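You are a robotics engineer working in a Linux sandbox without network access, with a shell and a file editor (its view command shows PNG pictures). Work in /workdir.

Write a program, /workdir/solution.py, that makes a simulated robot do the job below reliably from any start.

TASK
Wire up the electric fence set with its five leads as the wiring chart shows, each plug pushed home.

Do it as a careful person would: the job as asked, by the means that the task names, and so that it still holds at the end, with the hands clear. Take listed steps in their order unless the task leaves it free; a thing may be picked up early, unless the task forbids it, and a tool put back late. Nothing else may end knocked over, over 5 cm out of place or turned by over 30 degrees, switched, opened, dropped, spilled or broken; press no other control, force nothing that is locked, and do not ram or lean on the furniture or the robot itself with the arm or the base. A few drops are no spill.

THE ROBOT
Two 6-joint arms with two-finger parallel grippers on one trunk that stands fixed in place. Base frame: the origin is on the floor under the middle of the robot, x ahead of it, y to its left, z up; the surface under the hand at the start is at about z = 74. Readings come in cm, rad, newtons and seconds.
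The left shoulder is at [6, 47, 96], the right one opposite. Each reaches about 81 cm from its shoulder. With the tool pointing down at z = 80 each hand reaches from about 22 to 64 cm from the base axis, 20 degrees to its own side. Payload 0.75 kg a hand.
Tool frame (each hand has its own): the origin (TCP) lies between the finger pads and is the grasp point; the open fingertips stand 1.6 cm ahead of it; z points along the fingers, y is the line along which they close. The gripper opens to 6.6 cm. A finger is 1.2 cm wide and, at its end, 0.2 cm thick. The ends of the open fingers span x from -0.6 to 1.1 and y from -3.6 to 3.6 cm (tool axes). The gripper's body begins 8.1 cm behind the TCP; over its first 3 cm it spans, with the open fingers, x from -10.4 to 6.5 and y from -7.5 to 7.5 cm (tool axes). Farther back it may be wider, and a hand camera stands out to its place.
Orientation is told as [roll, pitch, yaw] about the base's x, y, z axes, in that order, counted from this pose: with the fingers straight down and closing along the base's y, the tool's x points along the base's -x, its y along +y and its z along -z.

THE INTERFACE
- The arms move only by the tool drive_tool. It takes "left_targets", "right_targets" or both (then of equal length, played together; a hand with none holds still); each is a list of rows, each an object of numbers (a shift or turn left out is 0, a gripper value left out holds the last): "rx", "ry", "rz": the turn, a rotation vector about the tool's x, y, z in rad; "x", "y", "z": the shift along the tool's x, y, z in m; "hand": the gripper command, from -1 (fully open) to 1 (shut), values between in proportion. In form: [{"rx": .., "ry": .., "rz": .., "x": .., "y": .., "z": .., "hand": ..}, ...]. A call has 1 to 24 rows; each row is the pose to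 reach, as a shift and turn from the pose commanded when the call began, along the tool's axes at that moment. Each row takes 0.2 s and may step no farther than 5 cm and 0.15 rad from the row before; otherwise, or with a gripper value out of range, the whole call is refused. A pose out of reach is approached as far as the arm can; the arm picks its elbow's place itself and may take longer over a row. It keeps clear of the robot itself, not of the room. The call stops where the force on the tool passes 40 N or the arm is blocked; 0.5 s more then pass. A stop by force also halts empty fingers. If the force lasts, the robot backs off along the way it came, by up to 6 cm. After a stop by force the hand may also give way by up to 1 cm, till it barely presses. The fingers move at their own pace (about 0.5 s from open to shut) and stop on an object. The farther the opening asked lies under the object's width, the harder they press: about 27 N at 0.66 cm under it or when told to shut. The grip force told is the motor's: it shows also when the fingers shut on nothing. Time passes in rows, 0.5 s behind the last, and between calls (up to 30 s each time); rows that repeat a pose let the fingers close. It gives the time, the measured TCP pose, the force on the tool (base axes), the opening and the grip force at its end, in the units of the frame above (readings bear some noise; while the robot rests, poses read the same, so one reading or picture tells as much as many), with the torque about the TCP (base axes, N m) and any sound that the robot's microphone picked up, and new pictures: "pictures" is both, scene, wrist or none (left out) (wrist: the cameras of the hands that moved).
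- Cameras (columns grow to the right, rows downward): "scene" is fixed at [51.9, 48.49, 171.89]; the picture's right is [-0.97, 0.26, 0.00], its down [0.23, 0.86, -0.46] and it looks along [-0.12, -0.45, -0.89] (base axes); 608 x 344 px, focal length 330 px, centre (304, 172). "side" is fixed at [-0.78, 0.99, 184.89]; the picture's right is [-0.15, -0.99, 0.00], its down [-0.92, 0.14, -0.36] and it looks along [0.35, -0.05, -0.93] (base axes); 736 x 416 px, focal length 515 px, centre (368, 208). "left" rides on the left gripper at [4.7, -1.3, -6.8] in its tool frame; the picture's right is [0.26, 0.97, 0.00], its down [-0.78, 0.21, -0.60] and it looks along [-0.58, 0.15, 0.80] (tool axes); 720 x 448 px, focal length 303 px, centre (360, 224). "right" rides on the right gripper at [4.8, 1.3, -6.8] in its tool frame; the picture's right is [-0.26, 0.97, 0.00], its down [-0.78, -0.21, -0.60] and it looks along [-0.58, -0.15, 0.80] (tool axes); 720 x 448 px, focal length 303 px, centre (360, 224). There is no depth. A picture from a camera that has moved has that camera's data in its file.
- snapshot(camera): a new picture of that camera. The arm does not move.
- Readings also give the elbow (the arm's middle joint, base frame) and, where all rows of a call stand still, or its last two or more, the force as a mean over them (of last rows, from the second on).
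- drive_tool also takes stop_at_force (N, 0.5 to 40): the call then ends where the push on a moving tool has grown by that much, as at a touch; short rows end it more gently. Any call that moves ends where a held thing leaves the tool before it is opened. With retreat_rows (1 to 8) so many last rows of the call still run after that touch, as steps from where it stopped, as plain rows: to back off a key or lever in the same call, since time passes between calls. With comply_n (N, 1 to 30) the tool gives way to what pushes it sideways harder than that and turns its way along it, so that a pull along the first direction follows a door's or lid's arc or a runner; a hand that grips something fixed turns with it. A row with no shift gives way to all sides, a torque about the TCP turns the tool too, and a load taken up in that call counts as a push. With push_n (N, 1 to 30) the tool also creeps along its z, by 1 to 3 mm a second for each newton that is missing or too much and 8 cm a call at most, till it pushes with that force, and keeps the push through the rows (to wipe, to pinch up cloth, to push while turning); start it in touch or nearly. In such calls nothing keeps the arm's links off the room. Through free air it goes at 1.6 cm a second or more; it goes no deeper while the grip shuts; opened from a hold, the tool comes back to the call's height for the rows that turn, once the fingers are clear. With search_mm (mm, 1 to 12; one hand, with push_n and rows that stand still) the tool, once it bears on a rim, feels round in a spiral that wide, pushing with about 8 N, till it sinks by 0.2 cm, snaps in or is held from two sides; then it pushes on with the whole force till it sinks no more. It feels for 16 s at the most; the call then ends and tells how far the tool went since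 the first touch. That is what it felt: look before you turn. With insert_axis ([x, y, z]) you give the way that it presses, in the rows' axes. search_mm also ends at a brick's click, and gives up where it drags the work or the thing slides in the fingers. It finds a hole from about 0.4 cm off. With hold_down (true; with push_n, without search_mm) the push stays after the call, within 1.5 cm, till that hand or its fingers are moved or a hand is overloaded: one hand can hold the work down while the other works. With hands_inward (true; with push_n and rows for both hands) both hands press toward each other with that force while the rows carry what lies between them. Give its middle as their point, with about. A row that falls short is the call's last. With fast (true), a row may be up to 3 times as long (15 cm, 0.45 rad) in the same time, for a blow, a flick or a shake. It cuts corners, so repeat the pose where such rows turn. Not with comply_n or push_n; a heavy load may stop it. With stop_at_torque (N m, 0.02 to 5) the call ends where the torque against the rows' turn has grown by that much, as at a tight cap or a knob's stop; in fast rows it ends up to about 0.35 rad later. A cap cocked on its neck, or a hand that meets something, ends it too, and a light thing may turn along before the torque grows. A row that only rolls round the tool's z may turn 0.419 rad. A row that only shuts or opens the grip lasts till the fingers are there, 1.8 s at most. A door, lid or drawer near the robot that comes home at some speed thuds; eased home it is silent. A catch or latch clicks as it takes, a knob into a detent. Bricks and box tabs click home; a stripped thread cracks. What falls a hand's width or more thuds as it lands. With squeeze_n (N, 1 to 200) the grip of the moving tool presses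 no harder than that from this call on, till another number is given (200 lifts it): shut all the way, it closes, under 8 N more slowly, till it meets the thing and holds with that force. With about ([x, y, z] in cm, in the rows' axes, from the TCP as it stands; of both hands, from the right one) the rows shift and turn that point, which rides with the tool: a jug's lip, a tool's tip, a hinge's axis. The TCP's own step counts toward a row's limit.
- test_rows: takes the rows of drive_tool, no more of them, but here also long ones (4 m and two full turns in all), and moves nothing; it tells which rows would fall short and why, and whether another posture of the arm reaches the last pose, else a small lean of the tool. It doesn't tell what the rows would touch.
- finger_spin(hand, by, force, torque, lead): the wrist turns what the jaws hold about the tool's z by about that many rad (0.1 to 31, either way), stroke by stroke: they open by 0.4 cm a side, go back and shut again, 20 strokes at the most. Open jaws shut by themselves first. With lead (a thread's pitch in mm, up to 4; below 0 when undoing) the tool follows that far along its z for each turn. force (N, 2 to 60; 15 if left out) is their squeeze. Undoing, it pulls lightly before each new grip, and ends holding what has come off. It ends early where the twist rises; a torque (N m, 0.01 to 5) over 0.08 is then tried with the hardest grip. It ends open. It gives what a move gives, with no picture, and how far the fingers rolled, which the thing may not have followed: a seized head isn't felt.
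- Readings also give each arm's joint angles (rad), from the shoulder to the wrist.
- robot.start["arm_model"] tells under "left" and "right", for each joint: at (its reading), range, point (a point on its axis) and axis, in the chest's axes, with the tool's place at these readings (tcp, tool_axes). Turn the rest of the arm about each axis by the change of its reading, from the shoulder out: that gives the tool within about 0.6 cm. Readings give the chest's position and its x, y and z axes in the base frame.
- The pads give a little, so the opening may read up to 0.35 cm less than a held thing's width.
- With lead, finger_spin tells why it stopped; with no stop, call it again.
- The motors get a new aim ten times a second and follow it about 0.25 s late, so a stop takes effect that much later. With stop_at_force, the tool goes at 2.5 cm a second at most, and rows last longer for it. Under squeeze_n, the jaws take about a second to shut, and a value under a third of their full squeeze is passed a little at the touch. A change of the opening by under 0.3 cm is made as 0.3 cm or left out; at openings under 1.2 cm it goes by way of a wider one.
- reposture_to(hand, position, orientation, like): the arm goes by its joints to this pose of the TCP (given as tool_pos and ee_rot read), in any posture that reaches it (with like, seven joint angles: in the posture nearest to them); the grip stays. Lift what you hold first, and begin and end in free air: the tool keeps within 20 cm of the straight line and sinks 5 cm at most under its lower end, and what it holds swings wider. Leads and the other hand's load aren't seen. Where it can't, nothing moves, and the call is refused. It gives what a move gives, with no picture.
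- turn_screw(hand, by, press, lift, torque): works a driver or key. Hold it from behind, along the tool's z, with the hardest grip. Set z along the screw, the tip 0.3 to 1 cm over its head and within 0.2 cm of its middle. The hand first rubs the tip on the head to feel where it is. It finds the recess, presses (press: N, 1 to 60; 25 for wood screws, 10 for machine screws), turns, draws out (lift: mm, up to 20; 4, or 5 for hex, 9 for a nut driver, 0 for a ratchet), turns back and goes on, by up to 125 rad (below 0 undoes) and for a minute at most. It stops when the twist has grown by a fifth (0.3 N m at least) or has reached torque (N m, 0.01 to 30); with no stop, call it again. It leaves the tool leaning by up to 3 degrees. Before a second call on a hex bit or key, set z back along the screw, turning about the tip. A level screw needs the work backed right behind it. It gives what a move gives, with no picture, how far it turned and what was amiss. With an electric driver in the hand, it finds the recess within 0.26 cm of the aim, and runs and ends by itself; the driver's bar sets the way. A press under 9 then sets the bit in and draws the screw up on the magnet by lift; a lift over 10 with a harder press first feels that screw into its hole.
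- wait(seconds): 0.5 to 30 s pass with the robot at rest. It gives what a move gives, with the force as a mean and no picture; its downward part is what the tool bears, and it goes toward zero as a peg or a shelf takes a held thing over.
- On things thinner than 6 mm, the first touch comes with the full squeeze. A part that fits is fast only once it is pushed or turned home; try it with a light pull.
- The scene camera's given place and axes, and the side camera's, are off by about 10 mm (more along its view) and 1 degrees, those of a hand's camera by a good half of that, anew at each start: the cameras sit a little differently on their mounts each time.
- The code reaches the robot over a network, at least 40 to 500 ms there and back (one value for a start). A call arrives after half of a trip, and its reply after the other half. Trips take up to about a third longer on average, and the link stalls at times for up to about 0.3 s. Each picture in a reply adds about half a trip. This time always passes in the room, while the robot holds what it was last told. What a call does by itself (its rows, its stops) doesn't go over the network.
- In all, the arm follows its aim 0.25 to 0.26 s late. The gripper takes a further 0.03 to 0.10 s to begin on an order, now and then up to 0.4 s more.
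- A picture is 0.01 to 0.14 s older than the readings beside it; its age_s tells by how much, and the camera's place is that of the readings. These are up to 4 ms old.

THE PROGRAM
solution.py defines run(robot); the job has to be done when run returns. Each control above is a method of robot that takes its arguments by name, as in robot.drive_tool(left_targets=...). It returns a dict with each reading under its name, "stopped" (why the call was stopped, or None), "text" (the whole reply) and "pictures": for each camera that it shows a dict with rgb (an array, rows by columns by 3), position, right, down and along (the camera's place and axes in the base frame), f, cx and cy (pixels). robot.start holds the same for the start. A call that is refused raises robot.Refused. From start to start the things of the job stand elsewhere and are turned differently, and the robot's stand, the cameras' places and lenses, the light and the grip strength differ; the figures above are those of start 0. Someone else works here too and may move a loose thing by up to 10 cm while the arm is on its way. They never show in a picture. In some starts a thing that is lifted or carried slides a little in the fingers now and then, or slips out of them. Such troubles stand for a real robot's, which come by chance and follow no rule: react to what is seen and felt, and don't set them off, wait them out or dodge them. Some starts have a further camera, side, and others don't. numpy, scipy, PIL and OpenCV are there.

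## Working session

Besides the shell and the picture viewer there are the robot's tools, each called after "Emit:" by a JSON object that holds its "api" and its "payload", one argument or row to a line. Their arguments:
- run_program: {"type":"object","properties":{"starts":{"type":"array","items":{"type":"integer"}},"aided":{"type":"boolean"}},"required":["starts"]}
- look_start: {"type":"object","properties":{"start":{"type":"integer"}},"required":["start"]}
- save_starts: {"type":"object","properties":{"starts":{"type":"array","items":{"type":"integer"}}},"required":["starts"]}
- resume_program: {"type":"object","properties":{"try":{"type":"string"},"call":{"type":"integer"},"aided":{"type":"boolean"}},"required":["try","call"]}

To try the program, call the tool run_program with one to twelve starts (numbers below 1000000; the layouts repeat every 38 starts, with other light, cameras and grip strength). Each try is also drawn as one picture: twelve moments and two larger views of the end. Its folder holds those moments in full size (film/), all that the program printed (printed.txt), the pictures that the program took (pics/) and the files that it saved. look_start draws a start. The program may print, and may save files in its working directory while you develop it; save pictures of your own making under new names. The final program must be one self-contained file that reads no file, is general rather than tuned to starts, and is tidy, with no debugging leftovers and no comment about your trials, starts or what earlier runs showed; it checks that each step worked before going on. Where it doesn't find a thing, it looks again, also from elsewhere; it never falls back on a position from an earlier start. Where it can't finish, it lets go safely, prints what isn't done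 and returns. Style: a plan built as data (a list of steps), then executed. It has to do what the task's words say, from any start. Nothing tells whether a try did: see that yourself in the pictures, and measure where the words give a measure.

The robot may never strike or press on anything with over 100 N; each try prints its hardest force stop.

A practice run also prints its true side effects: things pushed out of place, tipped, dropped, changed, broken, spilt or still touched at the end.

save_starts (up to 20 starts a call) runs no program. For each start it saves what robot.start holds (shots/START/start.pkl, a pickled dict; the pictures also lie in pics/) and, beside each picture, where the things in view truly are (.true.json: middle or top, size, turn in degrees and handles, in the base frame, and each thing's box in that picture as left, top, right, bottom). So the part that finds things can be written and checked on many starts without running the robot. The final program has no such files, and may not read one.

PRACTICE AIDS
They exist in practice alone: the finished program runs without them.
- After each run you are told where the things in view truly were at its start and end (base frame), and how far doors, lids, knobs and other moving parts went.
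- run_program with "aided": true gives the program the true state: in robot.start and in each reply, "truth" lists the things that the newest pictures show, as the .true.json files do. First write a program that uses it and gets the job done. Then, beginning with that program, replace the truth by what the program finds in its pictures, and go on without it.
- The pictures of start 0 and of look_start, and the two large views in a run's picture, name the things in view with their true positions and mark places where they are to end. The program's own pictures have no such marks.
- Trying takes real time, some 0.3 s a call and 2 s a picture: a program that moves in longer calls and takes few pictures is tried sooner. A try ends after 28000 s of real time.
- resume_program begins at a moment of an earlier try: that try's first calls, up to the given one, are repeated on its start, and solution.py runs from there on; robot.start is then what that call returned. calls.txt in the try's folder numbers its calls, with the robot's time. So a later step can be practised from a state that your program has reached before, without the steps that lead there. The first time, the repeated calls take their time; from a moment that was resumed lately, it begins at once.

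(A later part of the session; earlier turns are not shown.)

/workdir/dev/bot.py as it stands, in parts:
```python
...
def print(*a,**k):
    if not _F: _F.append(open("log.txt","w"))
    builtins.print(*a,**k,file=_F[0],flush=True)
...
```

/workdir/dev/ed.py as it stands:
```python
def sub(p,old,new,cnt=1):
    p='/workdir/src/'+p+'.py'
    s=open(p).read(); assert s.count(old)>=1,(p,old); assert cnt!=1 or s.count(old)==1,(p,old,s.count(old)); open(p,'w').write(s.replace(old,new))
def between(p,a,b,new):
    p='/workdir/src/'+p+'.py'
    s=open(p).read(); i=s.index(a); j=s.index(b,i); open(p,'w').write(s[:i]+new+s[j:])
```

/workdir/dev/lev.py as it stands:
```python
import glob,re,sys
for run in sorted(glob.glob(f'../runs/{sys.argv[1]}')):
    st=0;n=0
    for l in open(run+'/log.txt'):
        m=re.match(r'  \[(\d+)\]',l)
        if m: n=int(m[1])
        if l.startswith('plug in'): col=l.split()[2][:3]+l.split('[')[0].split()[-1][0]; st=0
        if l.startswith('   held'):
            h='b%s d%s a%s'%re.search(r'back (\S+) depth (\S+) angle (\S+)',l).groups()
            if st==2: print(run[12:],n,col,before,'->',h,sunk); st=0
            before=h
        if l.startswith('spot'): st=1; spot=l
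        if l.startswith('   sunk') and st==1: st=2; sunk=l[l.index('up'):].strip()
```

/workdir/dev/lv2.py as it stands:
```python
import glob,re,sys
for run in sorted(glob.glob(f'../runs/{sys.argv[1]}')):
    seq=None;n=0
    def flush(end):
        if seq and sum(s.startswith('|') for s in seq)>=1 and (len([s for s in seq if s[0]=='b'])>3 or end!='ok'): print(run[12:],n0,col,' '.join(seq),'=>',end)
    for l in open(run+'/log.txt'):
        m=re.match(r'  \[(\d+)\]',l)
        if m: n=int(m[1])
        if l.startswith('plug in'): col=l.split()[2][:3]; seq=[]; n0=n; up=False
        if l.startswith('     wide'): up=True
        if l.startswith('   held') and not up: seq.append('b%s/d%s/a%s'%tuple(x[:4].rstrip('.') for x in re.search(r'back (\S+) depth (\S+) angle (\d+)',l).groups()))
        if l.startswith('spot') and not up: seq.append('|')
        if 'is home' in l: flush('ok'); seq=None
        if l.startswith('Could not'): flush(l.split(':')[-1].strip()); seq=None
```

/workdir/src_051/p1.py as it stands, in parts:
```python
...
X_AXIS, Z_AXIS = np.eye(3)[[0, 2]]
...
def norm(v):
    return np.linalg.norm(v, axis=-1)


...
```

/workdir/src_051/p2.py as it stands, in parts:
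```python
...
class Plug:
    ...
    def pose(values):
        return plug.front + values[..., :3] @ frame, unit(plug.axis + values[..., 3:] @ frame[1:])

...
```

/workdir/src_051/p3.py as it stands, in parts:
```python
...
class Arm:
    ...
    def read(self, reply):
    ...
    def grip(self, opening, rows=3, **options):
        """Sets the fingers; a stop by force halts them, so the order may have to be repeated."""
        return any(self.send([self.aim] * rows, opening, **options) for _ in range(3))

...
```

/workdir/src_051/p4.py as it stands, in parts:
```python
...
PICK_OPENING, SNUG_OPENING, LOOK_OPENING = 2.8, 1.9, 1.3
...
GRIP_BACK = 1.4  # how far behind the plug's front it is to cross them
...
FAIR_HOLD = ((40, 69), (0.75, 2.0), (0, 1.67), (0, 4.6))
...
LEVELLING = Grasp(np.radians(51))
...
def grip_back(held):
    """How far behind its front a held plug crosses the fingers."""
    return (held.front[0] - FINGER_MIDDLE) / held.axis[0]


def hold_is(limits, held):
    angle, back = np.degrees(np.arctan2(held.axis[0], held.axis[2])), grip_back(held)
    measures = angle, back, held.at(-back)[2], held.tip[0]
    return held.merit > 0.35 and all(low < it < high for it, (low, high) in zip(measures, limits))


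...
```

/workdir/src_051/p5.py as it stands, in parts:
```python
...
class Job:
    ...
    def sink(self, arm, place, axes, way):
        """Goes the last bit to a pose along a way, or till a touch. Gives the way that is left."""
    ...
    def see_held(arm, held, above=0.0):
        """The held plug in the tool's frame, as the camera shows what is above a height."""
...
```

View /workdir/runs/051_start17/film.png

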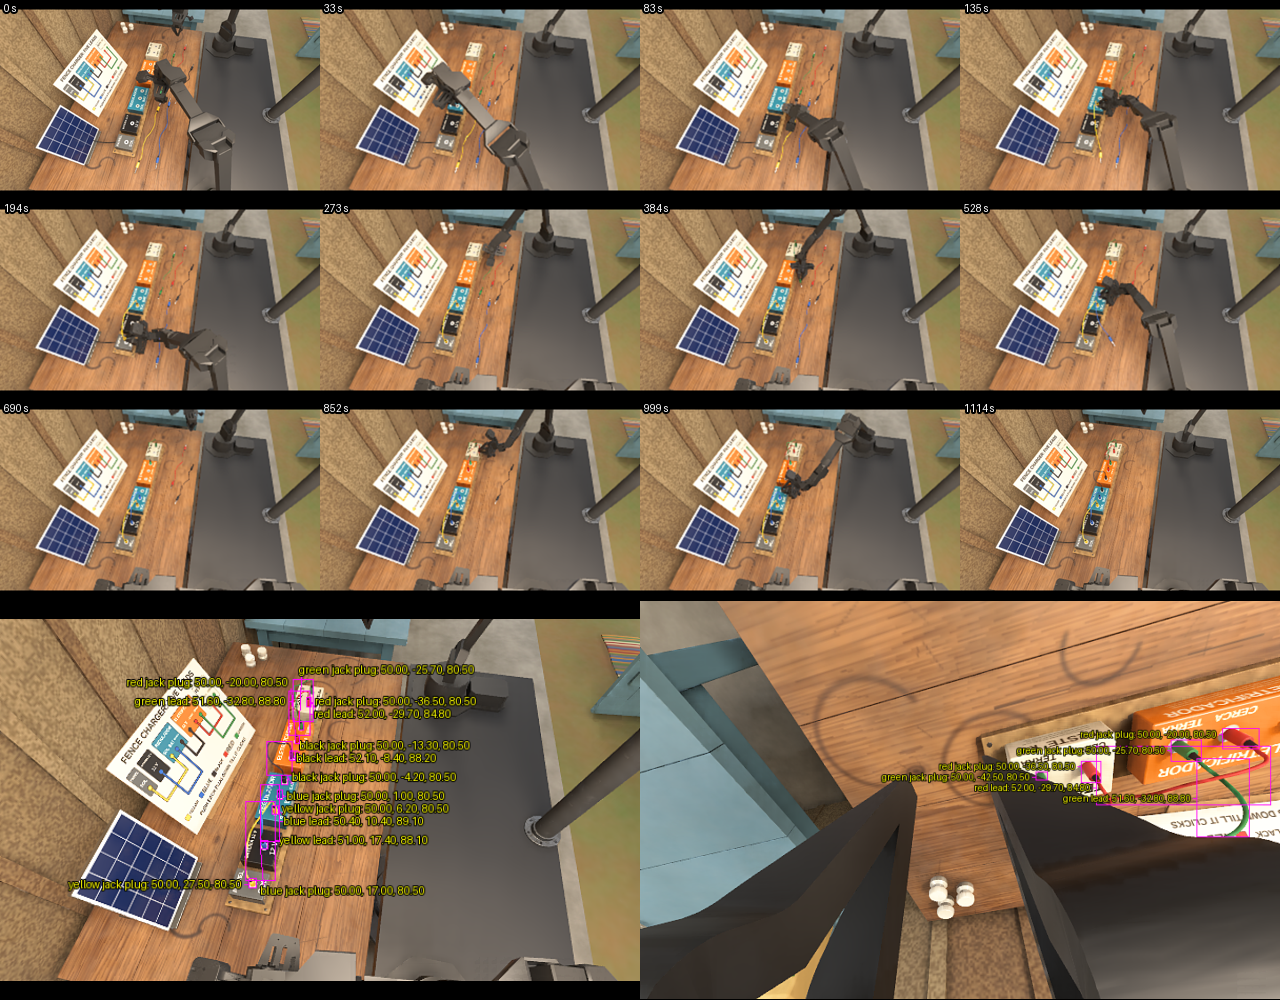

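```bash
cd /workdir && for a in "18 452" "19 789" "32 533" "36 415" "36 862"; do set -- $a; echo "=== $1"; head -$2 runs/051_start$1/log.txt | tac | awk '{print} /^plug in/{exit}' | tac | grep -v "candidate\|wide\|^  \[.*\] t=" | cut -c1-190; done
```

```text
=== 18
plug in green TESTE TERRA right [ 42.78 -41.24  74.41]
   size up [ 42.76 -41.03  74.82] [-0.31 -0.94 -0.13] -> [-0.32 -0.94 -0.13] planes 0.82
   sized [ 42.75 -41.02  74.81] [-0.32 -0.94 -0.13] 0.58
   truth [('gre', [50.0, -20.7, 80.5], -94.0, 1), ('gre', [41.6, -42.5, 74.7], 155.0, 82)]
grasp [110.   0.] cost 6.8
   refind [ 42.73 -40.82  74.78] [-0.29 -0.95 -0.12] moved [-0.02  0.2  -0.04] 0.77 1
   refind [ 42.78 -40.72  74.76] [-0.3  -0.95 -0.12] moved [ 0.05  0.1  -0.02] 0.78 1
   sunk, miss [-0.03 -0.05  0.03] up -0.02 Fz 2.9
   held [1.82 0.03 0.38] back 1.69 depth 1.02 angle 112.3 skew 1.5 tip [ 4.58  0.11 -0.76] 0.50
spot [ 42.19 -40.88  74.69] [ 0.5  -0.87  0.  ] cost 3.0
   sunk, miss [ 0.37 -0.1  -0.24] up 0.42 Fz 10.4
   held [ 1.88 -0.03  1.64] back 1.76 depth 0.97 angle 67.8 skew -1.3 tip [ 4.65 -0.09  2.76] 0.50
   sunk, miss [ 0.07 -0.05 -0.32] up 0.29 Fz 10.3
   held [2.11 0.07 3.06] back 2.37 depth 1.59 angle 51.8 skew -0.2 tip [4.46 0.06 4.91] 0.40
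   sunk, miss [ 0.21 -0.02 -0.21] up 0.29 Fz 13.1
   held [ 2.04 -0.03  2.98] back 2.26 depth 1.60 angle 52.3 skew 1.0 tip [4.4  0.02 4.8 ] 0.62
Could not plug in the green lead's second end: the green plug does not sit well in the fingers.
=== 19
plug in green TESTE TERRA right [ 46.9  -51.48  74.31]
   size up [ 47.23 -51.63  74.64] [-0.44 -0.89 -0.12] -> [-0.42 -0.9  -0.13] planes 0.80
   sized [ 47.02 -51.39  74.79] [-0.41 -0.9  -0.13] 0.63
   truth [('gre', [55.0, -30.7, 80.5], -105.0, 0), ('gre', [45.9, -52.4, 74.7], 152.0, 82)]
grasp [100.   5.] cost 5.1
   refind [ 46.78 -51.04  74.73] [-0.39 -0.91 -0.11] moved [-0.25  0.35 -0.06] 0.86 1
   refind [ 46.8  -51.04  74.7 ] [-0.4  -0.91 -0.1 ] moved [ 0.02  0.   -0.02] 0.90 1
   sunk, miss [-0.06 -0.05 -0.  ] up 0.01 Fz 2.6
   held [1.9  0.03 0.71] back 1.68 depth 0.97 angle 99.0 skew 0.8 tip [4.86 0.07 0.24] 0.61
spot [ 47.01 -50.86  74.69] [ 0.5  -0.87  0.  ] cost 3.0
   sunk, miss [ 0.53  0.09 -0.18] up 0.47 Fz 13.6
   held [ 2.5  -0.06  1.69] back 2.62 depth 0.35 angle 59.2 skew -1.5 tip [ 5.06 -0.14  3.22] 0.35
   sunk, miss [ 0.1  -0.31 -0.28] up 0.28 Fz 10.9
   held [ 1.1  -0.04  1.61] back 1.01 depth 1.06 angle 57.4 skew -1.2 tip [ 3.62 -0.1   3.22] 0.23
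   sunk, miss [ 0.19 -0.17 -0.07] up 0.18 Fz 11.0
   held [2.4  0.02 2.69] back 4.06 depth -0.75 angle 32.0 skew 1.4 tip [3.98 0.09 5.23] 0.31
Could not plug in the green lead's second end: the green plug does not sit well in the fingers.
=== 32
plug in green TESTE TERRA right [ 46.   -46.25  74.49]
   size up [ 46.11 -46.27  74.79] [-0.45 -0.89 -0.08] -> [-0.38 -0.92 -0.12] planes 0.82
   sized [ 46.12 -46.27  74.78] [-0.38 -0.92 -0.12] 0.59
   truth [('gre', [55.0, -25.7, 80.5], -94.0, 0), ('gre', [46.3, -47.1, 74.7], 153.0, 82)]
grasp [110.   0.] cost 5.4
   refind [ 46.03 -45.91  74.73] [-0.34 -0.93 -0.11] moved [-0.09  0.35 -0.05] 0.75 1
   refind [ 46.08 -45.83  74.7 ] [-0.35 -0.93 -0.1 ] moved [ 0.05  0.08 -0.04] 0.71 1
   sunk, miss [0.02 0.07 0.02] up -0.03 Fz 1.8
   held [1.78 0.   0.37] back 1.62 depth 0.91 angle 109.4 skew 0.2 tip [ 4.6   0.02 -0.63] 0.59
spot [ 45.76 -45.96  74.69] [ 0.5  -0.87  0.  ] cost 3.1
   sunk, miss [ 0.34 -0.11 -0.24] up 0.41 Fz 9.7
   held [ 1.77 -0.07  1.54] back 1.66 depth 0.88 angle 66.7 skew -2.5 tip [ 4.52 -0.2   2.72] 0.46
   held [ 1.81 -0.08  1.49] back 1.68 depth 0.86 angle 67.9 skew -2.3 tip [ 4.58 -0.2   2.62] 0.54
   held [ 1.82 -0.1   1.49] back 1.69 depth 0.85 angle 67.8 skew -2.7 tip [ 4.58 -0.24  2.62] 0.53
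   ring [ 54.44 -42.6   80.21] moved [ 0.18 -0.12 -0.01] 0.75
   held [ 1.83 -0.09  1.48] back 1.70 depth 0.84 angle 68.0 skew -2.8 tip [ 4.6  -0.24  2.59] 0.48
   ring [ 54.44 -42.64  80.2 ] moved [-0.   -0.04 -0.01] 0.67
   held [ 1.9  -0.07  1.38] back 1.73 depth 0.85 angle 72.2 skew -1.9 tip [ 4.74 -0.17  2.29] 0.53
   ring [ 54.45 -42.64  80.21] moved [ 0.01 -0.    0.01] 0.03
   held [ 1.91 -0.07  1.35] back 1.75 depth 0.82 angle 72.2 skew -1.9 tip [ 4.76 -0.17  2.27] 0.50
   ring [ 54.44 -42.64  80.2 ] moved [0. 0. 0.] 0.00
   miss [-1.1   0.07 -6.48] held back 0.00
   miss [ 0.36  0.68 -3.18] held back 0.00
   miss [-2.34 -1.6  -3.52] held back 0.00
   miss [ 0.35 -0.08 -1.72] held back 0.00
   miss [-0.84 -0.65 -1.96] held back 0.00
   miss [-0.5  -0.02 -1.03] held back 0.00
   miss [-0.51  0.09 -0.96] held back 0.00
   miss [-0.77  0.42 -0.92] held back 0.11
   miss [-0.9   0.29 -0.9 ] held back 0.23
   miss [-0.92  0.28 -0.93] held back 0.35
   miss [-0.85  0.24 -0.86] held back 0.46
   entry depth -0.09
   felt depth 0.30
   held [ 1.62 -0.01  1.08] back 1.41 depth 0.75 angle 76.3 skew 0.0 tip [ 4.52 -0.01  1.79] 0.54
spot [ 45.76 -45.34  74.69] [ 0.5  -0.87  0.  ] cost 4.2
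   sunk, miss [ 0.34  0.04 -0.24] up 0.40 Fz 12.4
Could not plug in the green lead's second end: the plug has shifted in the fingers.
=== 36
plug in green ELETRIFICADOR TERRA right [ 39.75 -19.92  74.53]
   size up [ 39.72 -19.97  75.28] [-0.65  0.7  -0.29] -> [-0.65  0.74 -0.19] planes 0.76
   sized [ 39.72 -20.04  75.03] [-0.65  0.74 -0.19] 0.70
   truth [('gre', [39.1, -19.2, 74.7], -98.0, 82), ('gre', [50.0, -42.5, 80.5], 76.0, 1)]
grasp [60. -5.] cost 3.9
   refind [ 39.57 -20.13  75.  ] [-0.64  0.75 -0.18] moved [-0.16 -0.08 -0.03] 1.15 1
   refind [ 39.55 -20.1   74.85] [-0.64  0.75 -0.14] moved [-0.01  0.03 -0.15] 1.14 1
   sunk, miss [ 0.14  0.   -0.06] up 0.12 Fz 10.8
   held [2.02 0.01 2.03] back 2.03 depth 1.03 angle 60.4 skew 0.5 tip [4.61 0.04 3.51] 0.70
spot [ 38.51 -23.68  74.69] [0.17 0.98 0.  ] cost 2.7
   sunk, miss [ 0.42  0.16 -0.23] up 0.44 Fz 12.3
   held [2.04 0.01 2.04] back 2.06 depth 1.00 angle 60.0 skew 0.7 tip [4.63 0.05 3.53] 0.64
   sunk, miss [ 0.12  0.06 -0.3 ] up 0.31 Fz 13.0
   held [ 2.85 -0.09  3.53] back 3.74 depth 0.84 angle 44.1 skew -2.9 tip [ 4.93 -0.24  5.67] 0.60
   sunk, miss [ 0.2   0.08 -0.12] up 0.22 Fz 9.8
   held [ 1.75 -0.14  1.81] back 1.99 depth 0.50 angle 48.8 skew 0.3 tip [ 4.   -0.12  3.78] 0.33
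Could not plug in the green lead's second end: the green plug does not sit well in the fingers.
=== 36
plug in yellow PAINEL SOL left [38.13 28.14 74.61]
   size up [38.37 28.27 75.6 ] [-0.76  0.56 -0.34] -> [-0.76  0.62 -0.19] planes 0.82
   sized [38.39 28.08 75.05] [-0.76  0.62 -0.19] 0.69
   truth [('yel', [37.6, 28.8, 74.7], -118.0, 82), ('yel', [50.0, 6.2, 80.5], 96.0, 0)]
grasp [60.  0.] cost 2.9
   refind [38.32 28.07 74.93] [-0.77  0.62 -0.16] moved [-0.07 -0.01 -0.13] 1.20 1
   refind [38.3  28.05 74.99] [-0.76  0.63 -0.18] moved [-0.02 -0.02  0.07] 1.21 1
   sunk, miss [-0.27  0.15 -0.17] up 0.01 Fz 3.0
   held [ 2.44 -0.03  2.33] back 2.66 depth 0.82 angle 55.4 skew -0.6 tip [ 4.9  -0.06  4.03] 0.70
spot [38.21 24.55 74.69] [0.17 0.98 0.  ] cost 2.5
   sunk, miss [ 0.17  0.18 -0.33] up 0.37 Fz 13.8
   held [2.39 0.   2.42] back 2.62 depth 0.92 angle 54.9 skew -0.1 tip [ 4.84 -0.    4.14] 0.68
   sunk, miss [ 0.24 -0.05 -0.18] up 0.29 Fz 11.8
   held [ 3.64 -0.07  3.77] back 3.68 depth 2.32 angle 66.9 skew -0.2 tip [ 6.39 -0.08  4.94] 0.58
   sunk, miss [ 0.16  0.03 -0.27] up 0.31 Fz 10.7
   held [1.58 0.02 2.19] back 1.70 depth 1.12 angle 51.3 skew -0.6 tip [ 3.91 -0.01  4.06] 0.30
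Could not plug in the yellow lead's second end: the yellow plug does not sit well in the fingers.
```

```bash
cd /workdir/dev && python lv2.py '051_*' | cut -c1-220 | tail -70
```

```text
start18 87 gre b1.69/d1.02/a112 | b1.76/d0.97/a67 b2.37/d1.59/a51 b2.26/d1.60/a52 => the green plug does not sit well in the fingers.
start19 205 gre b1.68/d0.97/a99 | b2.62/d0.35/a59 b1.01/d1.06/a57 b4.06/d-0.7/a32 => the green plug does not sit well in the fingers.
start32 98 gre b1.62/d0.91/a109 | b1.66/d0.88/a66 => the plug has shifted in the fingers.
start36 81 gre b2.03/d1.03/a60 | b2.06/d1.00/a60 b3.74/d0.84/a44 b1.99/d0.50/a48 => the green plug does not sit well in the fingers.
start36 259 yel b2.66/d0.82/a55 | b2.62/d0.92/a54 b3.68/d2.32/a66 b1.70/d1.12/a51 => the yellow plug does not sit well in the fingers.
```

```bash
cd /workdir/dev && python lev.py '051_*' | cut -c1-200 | tail -70; cat lv2.py
```

```text
start17 310 blul b1.30 d1.36 a84.3 -> b1.45 d1.09 a54.9 up 0.42 Fz 10.2
start17 431 redr b1.42 d1.29 a85.4 -> b1.66 d1.00 a60.9 up 0.43 Fz 9.6
start18 107 grer b1.69 d1.02 a112.3 -> b1.76 d0.97 a67.8 up 0.42 Fz 10.4
start18 147 grer b1.19 d1.54 a55.8 -> b1.25 d1.40 a50.6 up 0.63 Fz 11.9
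start18 279 yell b1.35 d1.31 a70.7 -> b1.50 d1.10 a67.0 up 0.57 Fz 9.9
start18 401 redr b1.39 d1.10 a82.8 -> b1.60 d0.80 a64.2 up 0.49 Fz 10.5
start18 519 blul b1.28 d1.08 a77.0 -> b1.32 d1.00 a60.6 up 0.33 Fz 12.1
start18 653 blal b1.28 d1.12 a79.6 -> b1.36 d0.97 a59.8 up 0.49 Fz 10.6
start19 51 yell b1.40 d1.10 a92.5 -> b1.48 d1.00 a65.0 up 0.44 Fz 12.3
start19 227 grer b1.68 d0.97 a99.0 -> b2.62 d0.35 a59.2 up 0.47 Fz 13.6
start19 276 grer b1.47 d1.07 a87.7 -> b1.58 d0.92 a66.4 up 0.46 Fz 14.6
start19 414 blur b1.35 d1.20 a85.0 -> b1.49 d0.98 a61.0 up 0.35 Fz 11.3
start19 648 redr b1.36 d1.33 a85.5 -> b1.57 d1.05 a58.1 up 0.43 Fz 9.6
start21 109 grer b1.40 d1.42 a85.9 -> b1.55 d1.11 a63.1 up 0.50 Fz 9.9
start21 334 redr b1.17 d1.24 a84.7 -> b1.37 d1.00 a60.5 up 0.33 Fz 13.0
start21 566 blul b1.41 d1.18 a86.0 -> b1.54 d0.99 a66.4 up 0.35 Fz 11.0
start24 100 grer b1.31 d1.27 a86.0 -> b1.42 d1.15 a58.6 up 0.43 Fz 10.5
start24 213 yell b1.36 d1.36 a85.9 -> b1.51 d1.11 a56.6 up 0.42 Fz 10.9
start24 328 blul b1.24 d1.44 a85.3 -> b1.50 d1.09 a56.5 up 0.42 Fz 10.4
start24 457 redr b1.31 d1.32 a82.6 -> b1.56 d1.04 a59.0 up 0.45 Fz 14.2
start24 532 blar b1.46 d1.36 a91.9 -> b1.62 d1.23 a58.7 up 0.47 Fz 11.7
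start24 604 blar b2.20 d0.78 a55.7 -> b2.30 d0.47 a54.0 up 0.49 Fz 10.3
start26 109 yell b1.21 d1.47 a74.1 -> b1.50 d1.02 a58.1 up 0.39 Fz 10.2
start26 233 grer b1.33 d1.36 a86.2 -> b1.50 d1.13 a58.7 up 0.39 Fz 11.9
start26 352 redr b1.33 d1.31 a86.9 -> b1.50 d1.07 a58.6 up 0.40 Fz 12.5
start26 479 blul b1.28 d1.52 a74.8 -> b1.60 d1.02 a59.6 up 0.36 Fz 10.0
start27 115 yell b1.67 d1.17 a118.1 -> b1.76 d0.98 a65.8 up 0.32 Fz 14.9
start27 241 grer b1.24 d1.41 a87.2 -> b1.50 d1.16 a58.4 up 0.46 Fz 11.2
start27 355 redr b1.45 d1.13 a80.4 -> b1.49 d1.06 a59.3 up 0.44 Fz 13.9
start27 482 blul b1.29 d1.40 a85.9 -> b1.44 d1.12 a54.1 up 0.35 Fz 10.1
start29 110 grer b1.38 d1.07 a92.7 -> b1.62 d0.94 a65.7 up 0.37 Fz 11.1
start29 241 yell b1.50 d0.98 a120.3 -> b1.76 d0.70 a69.8 up 0.37 Fz 9.7
start29 373 redr b1.10 d1.57 a88.1 -> b1.35 d1.11 a51.2 up 0.31 Fz 11.6
start29 496 blul b1.37 d1.27 a82.2 -> b1.46 d1.06 a57.2 up 0.35 Fz 10.9
start32 119 grer b1.62 d0.91 a109.4 -> b1.66 d0.88 a66.7 up 0.41 Fz 9.7
start32 183 grer b1.32 d1.26 a86.6 -> b1.51 d1.01 a62.5 up 0.46 Fz 9.6
start32 311 yell b1.25 d1.50 a85.7 -> b1.29 d1.48 a51.2 up 0.43 Fz 12.0
start32 437 redr b1.41 d1.13 a90.9 -> b1.53 d0.98 a66.9 up 0.47 Fz 9.6
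start32 555 blul b1.46 d1.24 a79.5 -> b1.57 d1.04 a57.8 up 0.38 Fz 10.4
start34 110 grer b1.39 d1.08 a99.6 -> b1.40 d0.95 a64.5 up 0.38 Fz 12.7
start34 234 yell b1.38 d1.24 a83.0 -> b1.56 d0.93 a62.3 up 0.37 Fz 10.1
start34 358 redr b1.25 d1.31 a84.7 -> b1.46 d0.98 a57.9 up 0.41 Fz 13.7
start34 480 blul b1.31 d1.37 a84.7 -> b1.44 d1.15 a54.9 up 0.38 Fz 10.1
start34 549 blar b1.46 d1.32 a92.5 -> b1.58 d1.09 a59.2 up 0.56 Fz 11.3
start35 108 grer b1.35 d1.24 a86.5 -> b1.53 d1.03 a62.3 up 0.38 Fz 10.9
start35 230 yell b1.40 d1.43 a81.9 -> b1.51 d1.30 a52.7 up 0.33 Fz 10.9
start35 353 blal b1.37 d1.34 a85.5 -> b1.54 d1.04 a58.4 up 0.55 Fz 9.8
start35 479 redr b1.33 d1.06 a81.7 -> b1.43 d0.90 a66.4 up 0.39 Fz 12.1
start35 562 blul b1.32 d1.39 a93.4 -> b1.44 d1.21 a54.1 up 0.37 Fz 15.7
start35 630 blul b1.36 d1.13 a84.3 -> b1.48 d0.98 a65.7 up 0.47 Fz 13.4
start36 105 grer b2.03 d1.03 a60.4 -> b2.06 d1.00 a60.0 up 0.44 Fz 12.3
start36 145 grer b1.41 d1.14 a76.9 -> b1.42 d1.11 a59.3 up 0.44 Fz 11.5
start36 282 yell b2.66 d0.82 a55.4 -> b2.62 d0.92 a54.9 up 0.37 Fz 13.8
start36 325 yell b1.38 d1.17 a83.2 -> b1.49 d1.00 a61.3 up 0.37 Fz 10.0
start36 448 redr b1.11 d1.39 a89.0 -> b1.36 d1.01 a53.5 up 0.39 Fz 14.7
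start36 562 blul b1.35 d1.28 a79.6 -> b1.48 d1.11 a56.3 up 0.34 Fz 10.5
start36 626 blar b1.44 d1.38 a90.5 -> b1.70 d1.15 a61.5 up 0.53 Fz 13.7
start36 698 blar b1.49 d1.21 a76.9 -> b1.59 d1.01 a64.4 up 0.53 Fz 12.5
import glob,re,sys
for run in sorted(glob.glob(f'../runs/{sys.argv[1]}')):
    seq=None;n=0
    def flush(end):
        if seq and sum(s.startswith('|') for s in seq)>=1 and (len([s for s in seq if s[0]=='b'])>3 or end!='ok'): print(run[12:],n0,col,' '.join(seq),'=>',end)
    for l in open(run+'/log.txt'):
        m=re.match(r'  \[(\d+)\]',l)
        if m: n=int(m[1])
        if l.startswith('plug in'): col=l.split()[2][:3]; seq=[]; n0=n; up=False
        if l.startswith('     wide'): up=True
        if l.startswith('   held') and not up: seq.append('b%s/d%s/a%s'%tuple(x[:4].rstrip('.') for x in re.search(r'back (\S+) depth (\S+) angle (\d+)',l).groups()))
        if l.startswith('spot') and not up: seq.append('|')
        if 'is home' in l: flush('ok'); seq=None
        if l.startswith('Could not'): flush(l.split(':')[-1].strip()); seq=None
```

```bash
cd /workdir/dev && cat > mv.py <<'EOF'
# were leads moved between the survey and their first pick?
import glob,re,sys,numpy as np
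for run in sorted(r for g in sys.argv[1].split() for r in glob.glob('../runs/'+g)):
    L=open(run+'/log.txt').read().split('\n'); first={}; done=set(); out=[]; n=0
    for l in L:
        m=re.match(r'  \[(\d+)\]',l)
        if m: n=int(m[1])
        if 'left the tool' in l: out.append(f'{n}:SLIP')
        m=re.match(r'   refind \[.*moved \[(.*)\]',l)
        if m and np.linalg.norm(np.array(m[1].split(),float))>2: out.append(f'{n}:refind {m[1]}')
        m=re.match(r'loose (\w+) (.*)',l)
        if m: first[m[1]]=np.array([[float(x) for x in a.split(',')] for a in re.findall(r'array\(\[(.*?)\]',m[2])])
        m=re.match(r'found (\w+) (.*) expected',l)
        if m and m[1] not in done:
            done.add(m[1]); P=np.array([[float(x) for x in a.split(',')] for a in re.findall(r'array\(\[(.*?)\]',m[2])])[::2]
            if len(P) and len(first[m[1]]):
                d=np.linalg.norm(P[:,None]-first[m[1]],axis=2).min(1)
                if d.max()>2.5: out.append(f'{n}:{m[1]} moved {np.round(d,1)}')
    if out: print(run[8:],*out,sep='; ')
EOF
python mv.py '03[5-9]_* 04* 05*' 2>&1 | cut -c1-250
```

```text
037_start0; 433:SLIP
037_start12; 340:red moved [6. 9.]
037_start20; 585:blue moved [8.8 7.5]
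037_start3; 728:SLIP
037_start4; 560:SLIP; 710:black moved [10.2 11.4]
037_start6; 441:red moved [11.6  6.3]
049_start14; 645:black moved [ 7.9 17.6]
049_start31; 397:blue moved [9.]
049_start37; 307:green moved [12.  13.6]
050_start11; 760:SLIP
050_start25; 489:blue moved [10.  13.8]
051_start35; 541:blue moved [33.5  0.1]
```

```bash
cd /workdir/dev && python - <<'EOF'
from ed import *
between('p5','''        for _ in range(2):
            if not hold_is(FAIR_HOLD, held):''','''        if not hold_is(FAIR_HOLD, held):
            arm.grip(PICK_OPENING)''','''        if not hold_is(FAIR_HOLD, held):
            arm.grip(SNUG_OPENING)
            slide = np.clip(grip_back(held) - GRIP_BACK, -1.5, 1.5) * spot.axis
            self.sink(arm, arm.place + slide - 0.3 * Z_AXIS, LEVELLING.pose(spot)[1], -Z_AXIS)
            arm.grip(0, 4)
            held = self.see_held(arm, LEVELLING.held(spot))
''')
EOF
cd .. && sed -n '/def level/,/def stand_upright/p' src/p5.py && python dev/build.py dev p1 p2 p3 p4 p5
```

```text
    def level(self, arm, lead, held, socket):
        """Brings the held plug to a hold for plugging in, taking it anew on the table if needed."""
        if hold_is(GOOD_HOLD, held):
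            return held
        spot = self.set_down(arm, lead, held, socket)
        held = self.see_held(arm, LEVELLING.held(spot))
        if not hold_is(FAIR_HOLD, held):
            arm.grip(SNUG_OPENING)
            slide = np.clip(grip_back(held) - GRIP_BACK, -1.5, 1.5) * spot.axis
            self.sink(arm, arm.place + slide - 0.3 * Z_AXIS, LEVELLING.pose(spot)[1], -Z_AXIS)
            arm.grip(0, 4)
            held = self.see_held(arm, LEVELLING.held(spot))
        if not hold_is(FAIR_HOLD, held):
            arm.grip(PICK_OPENING)
            raise Trouble(f"the {lead.colour} plug does not sit well in the fingers")
        arm.grip(0, 4, squeeze_n=200)
        return self.lift(arm, held)

    def stand_upright(self, arm, lead, held, socket):
```

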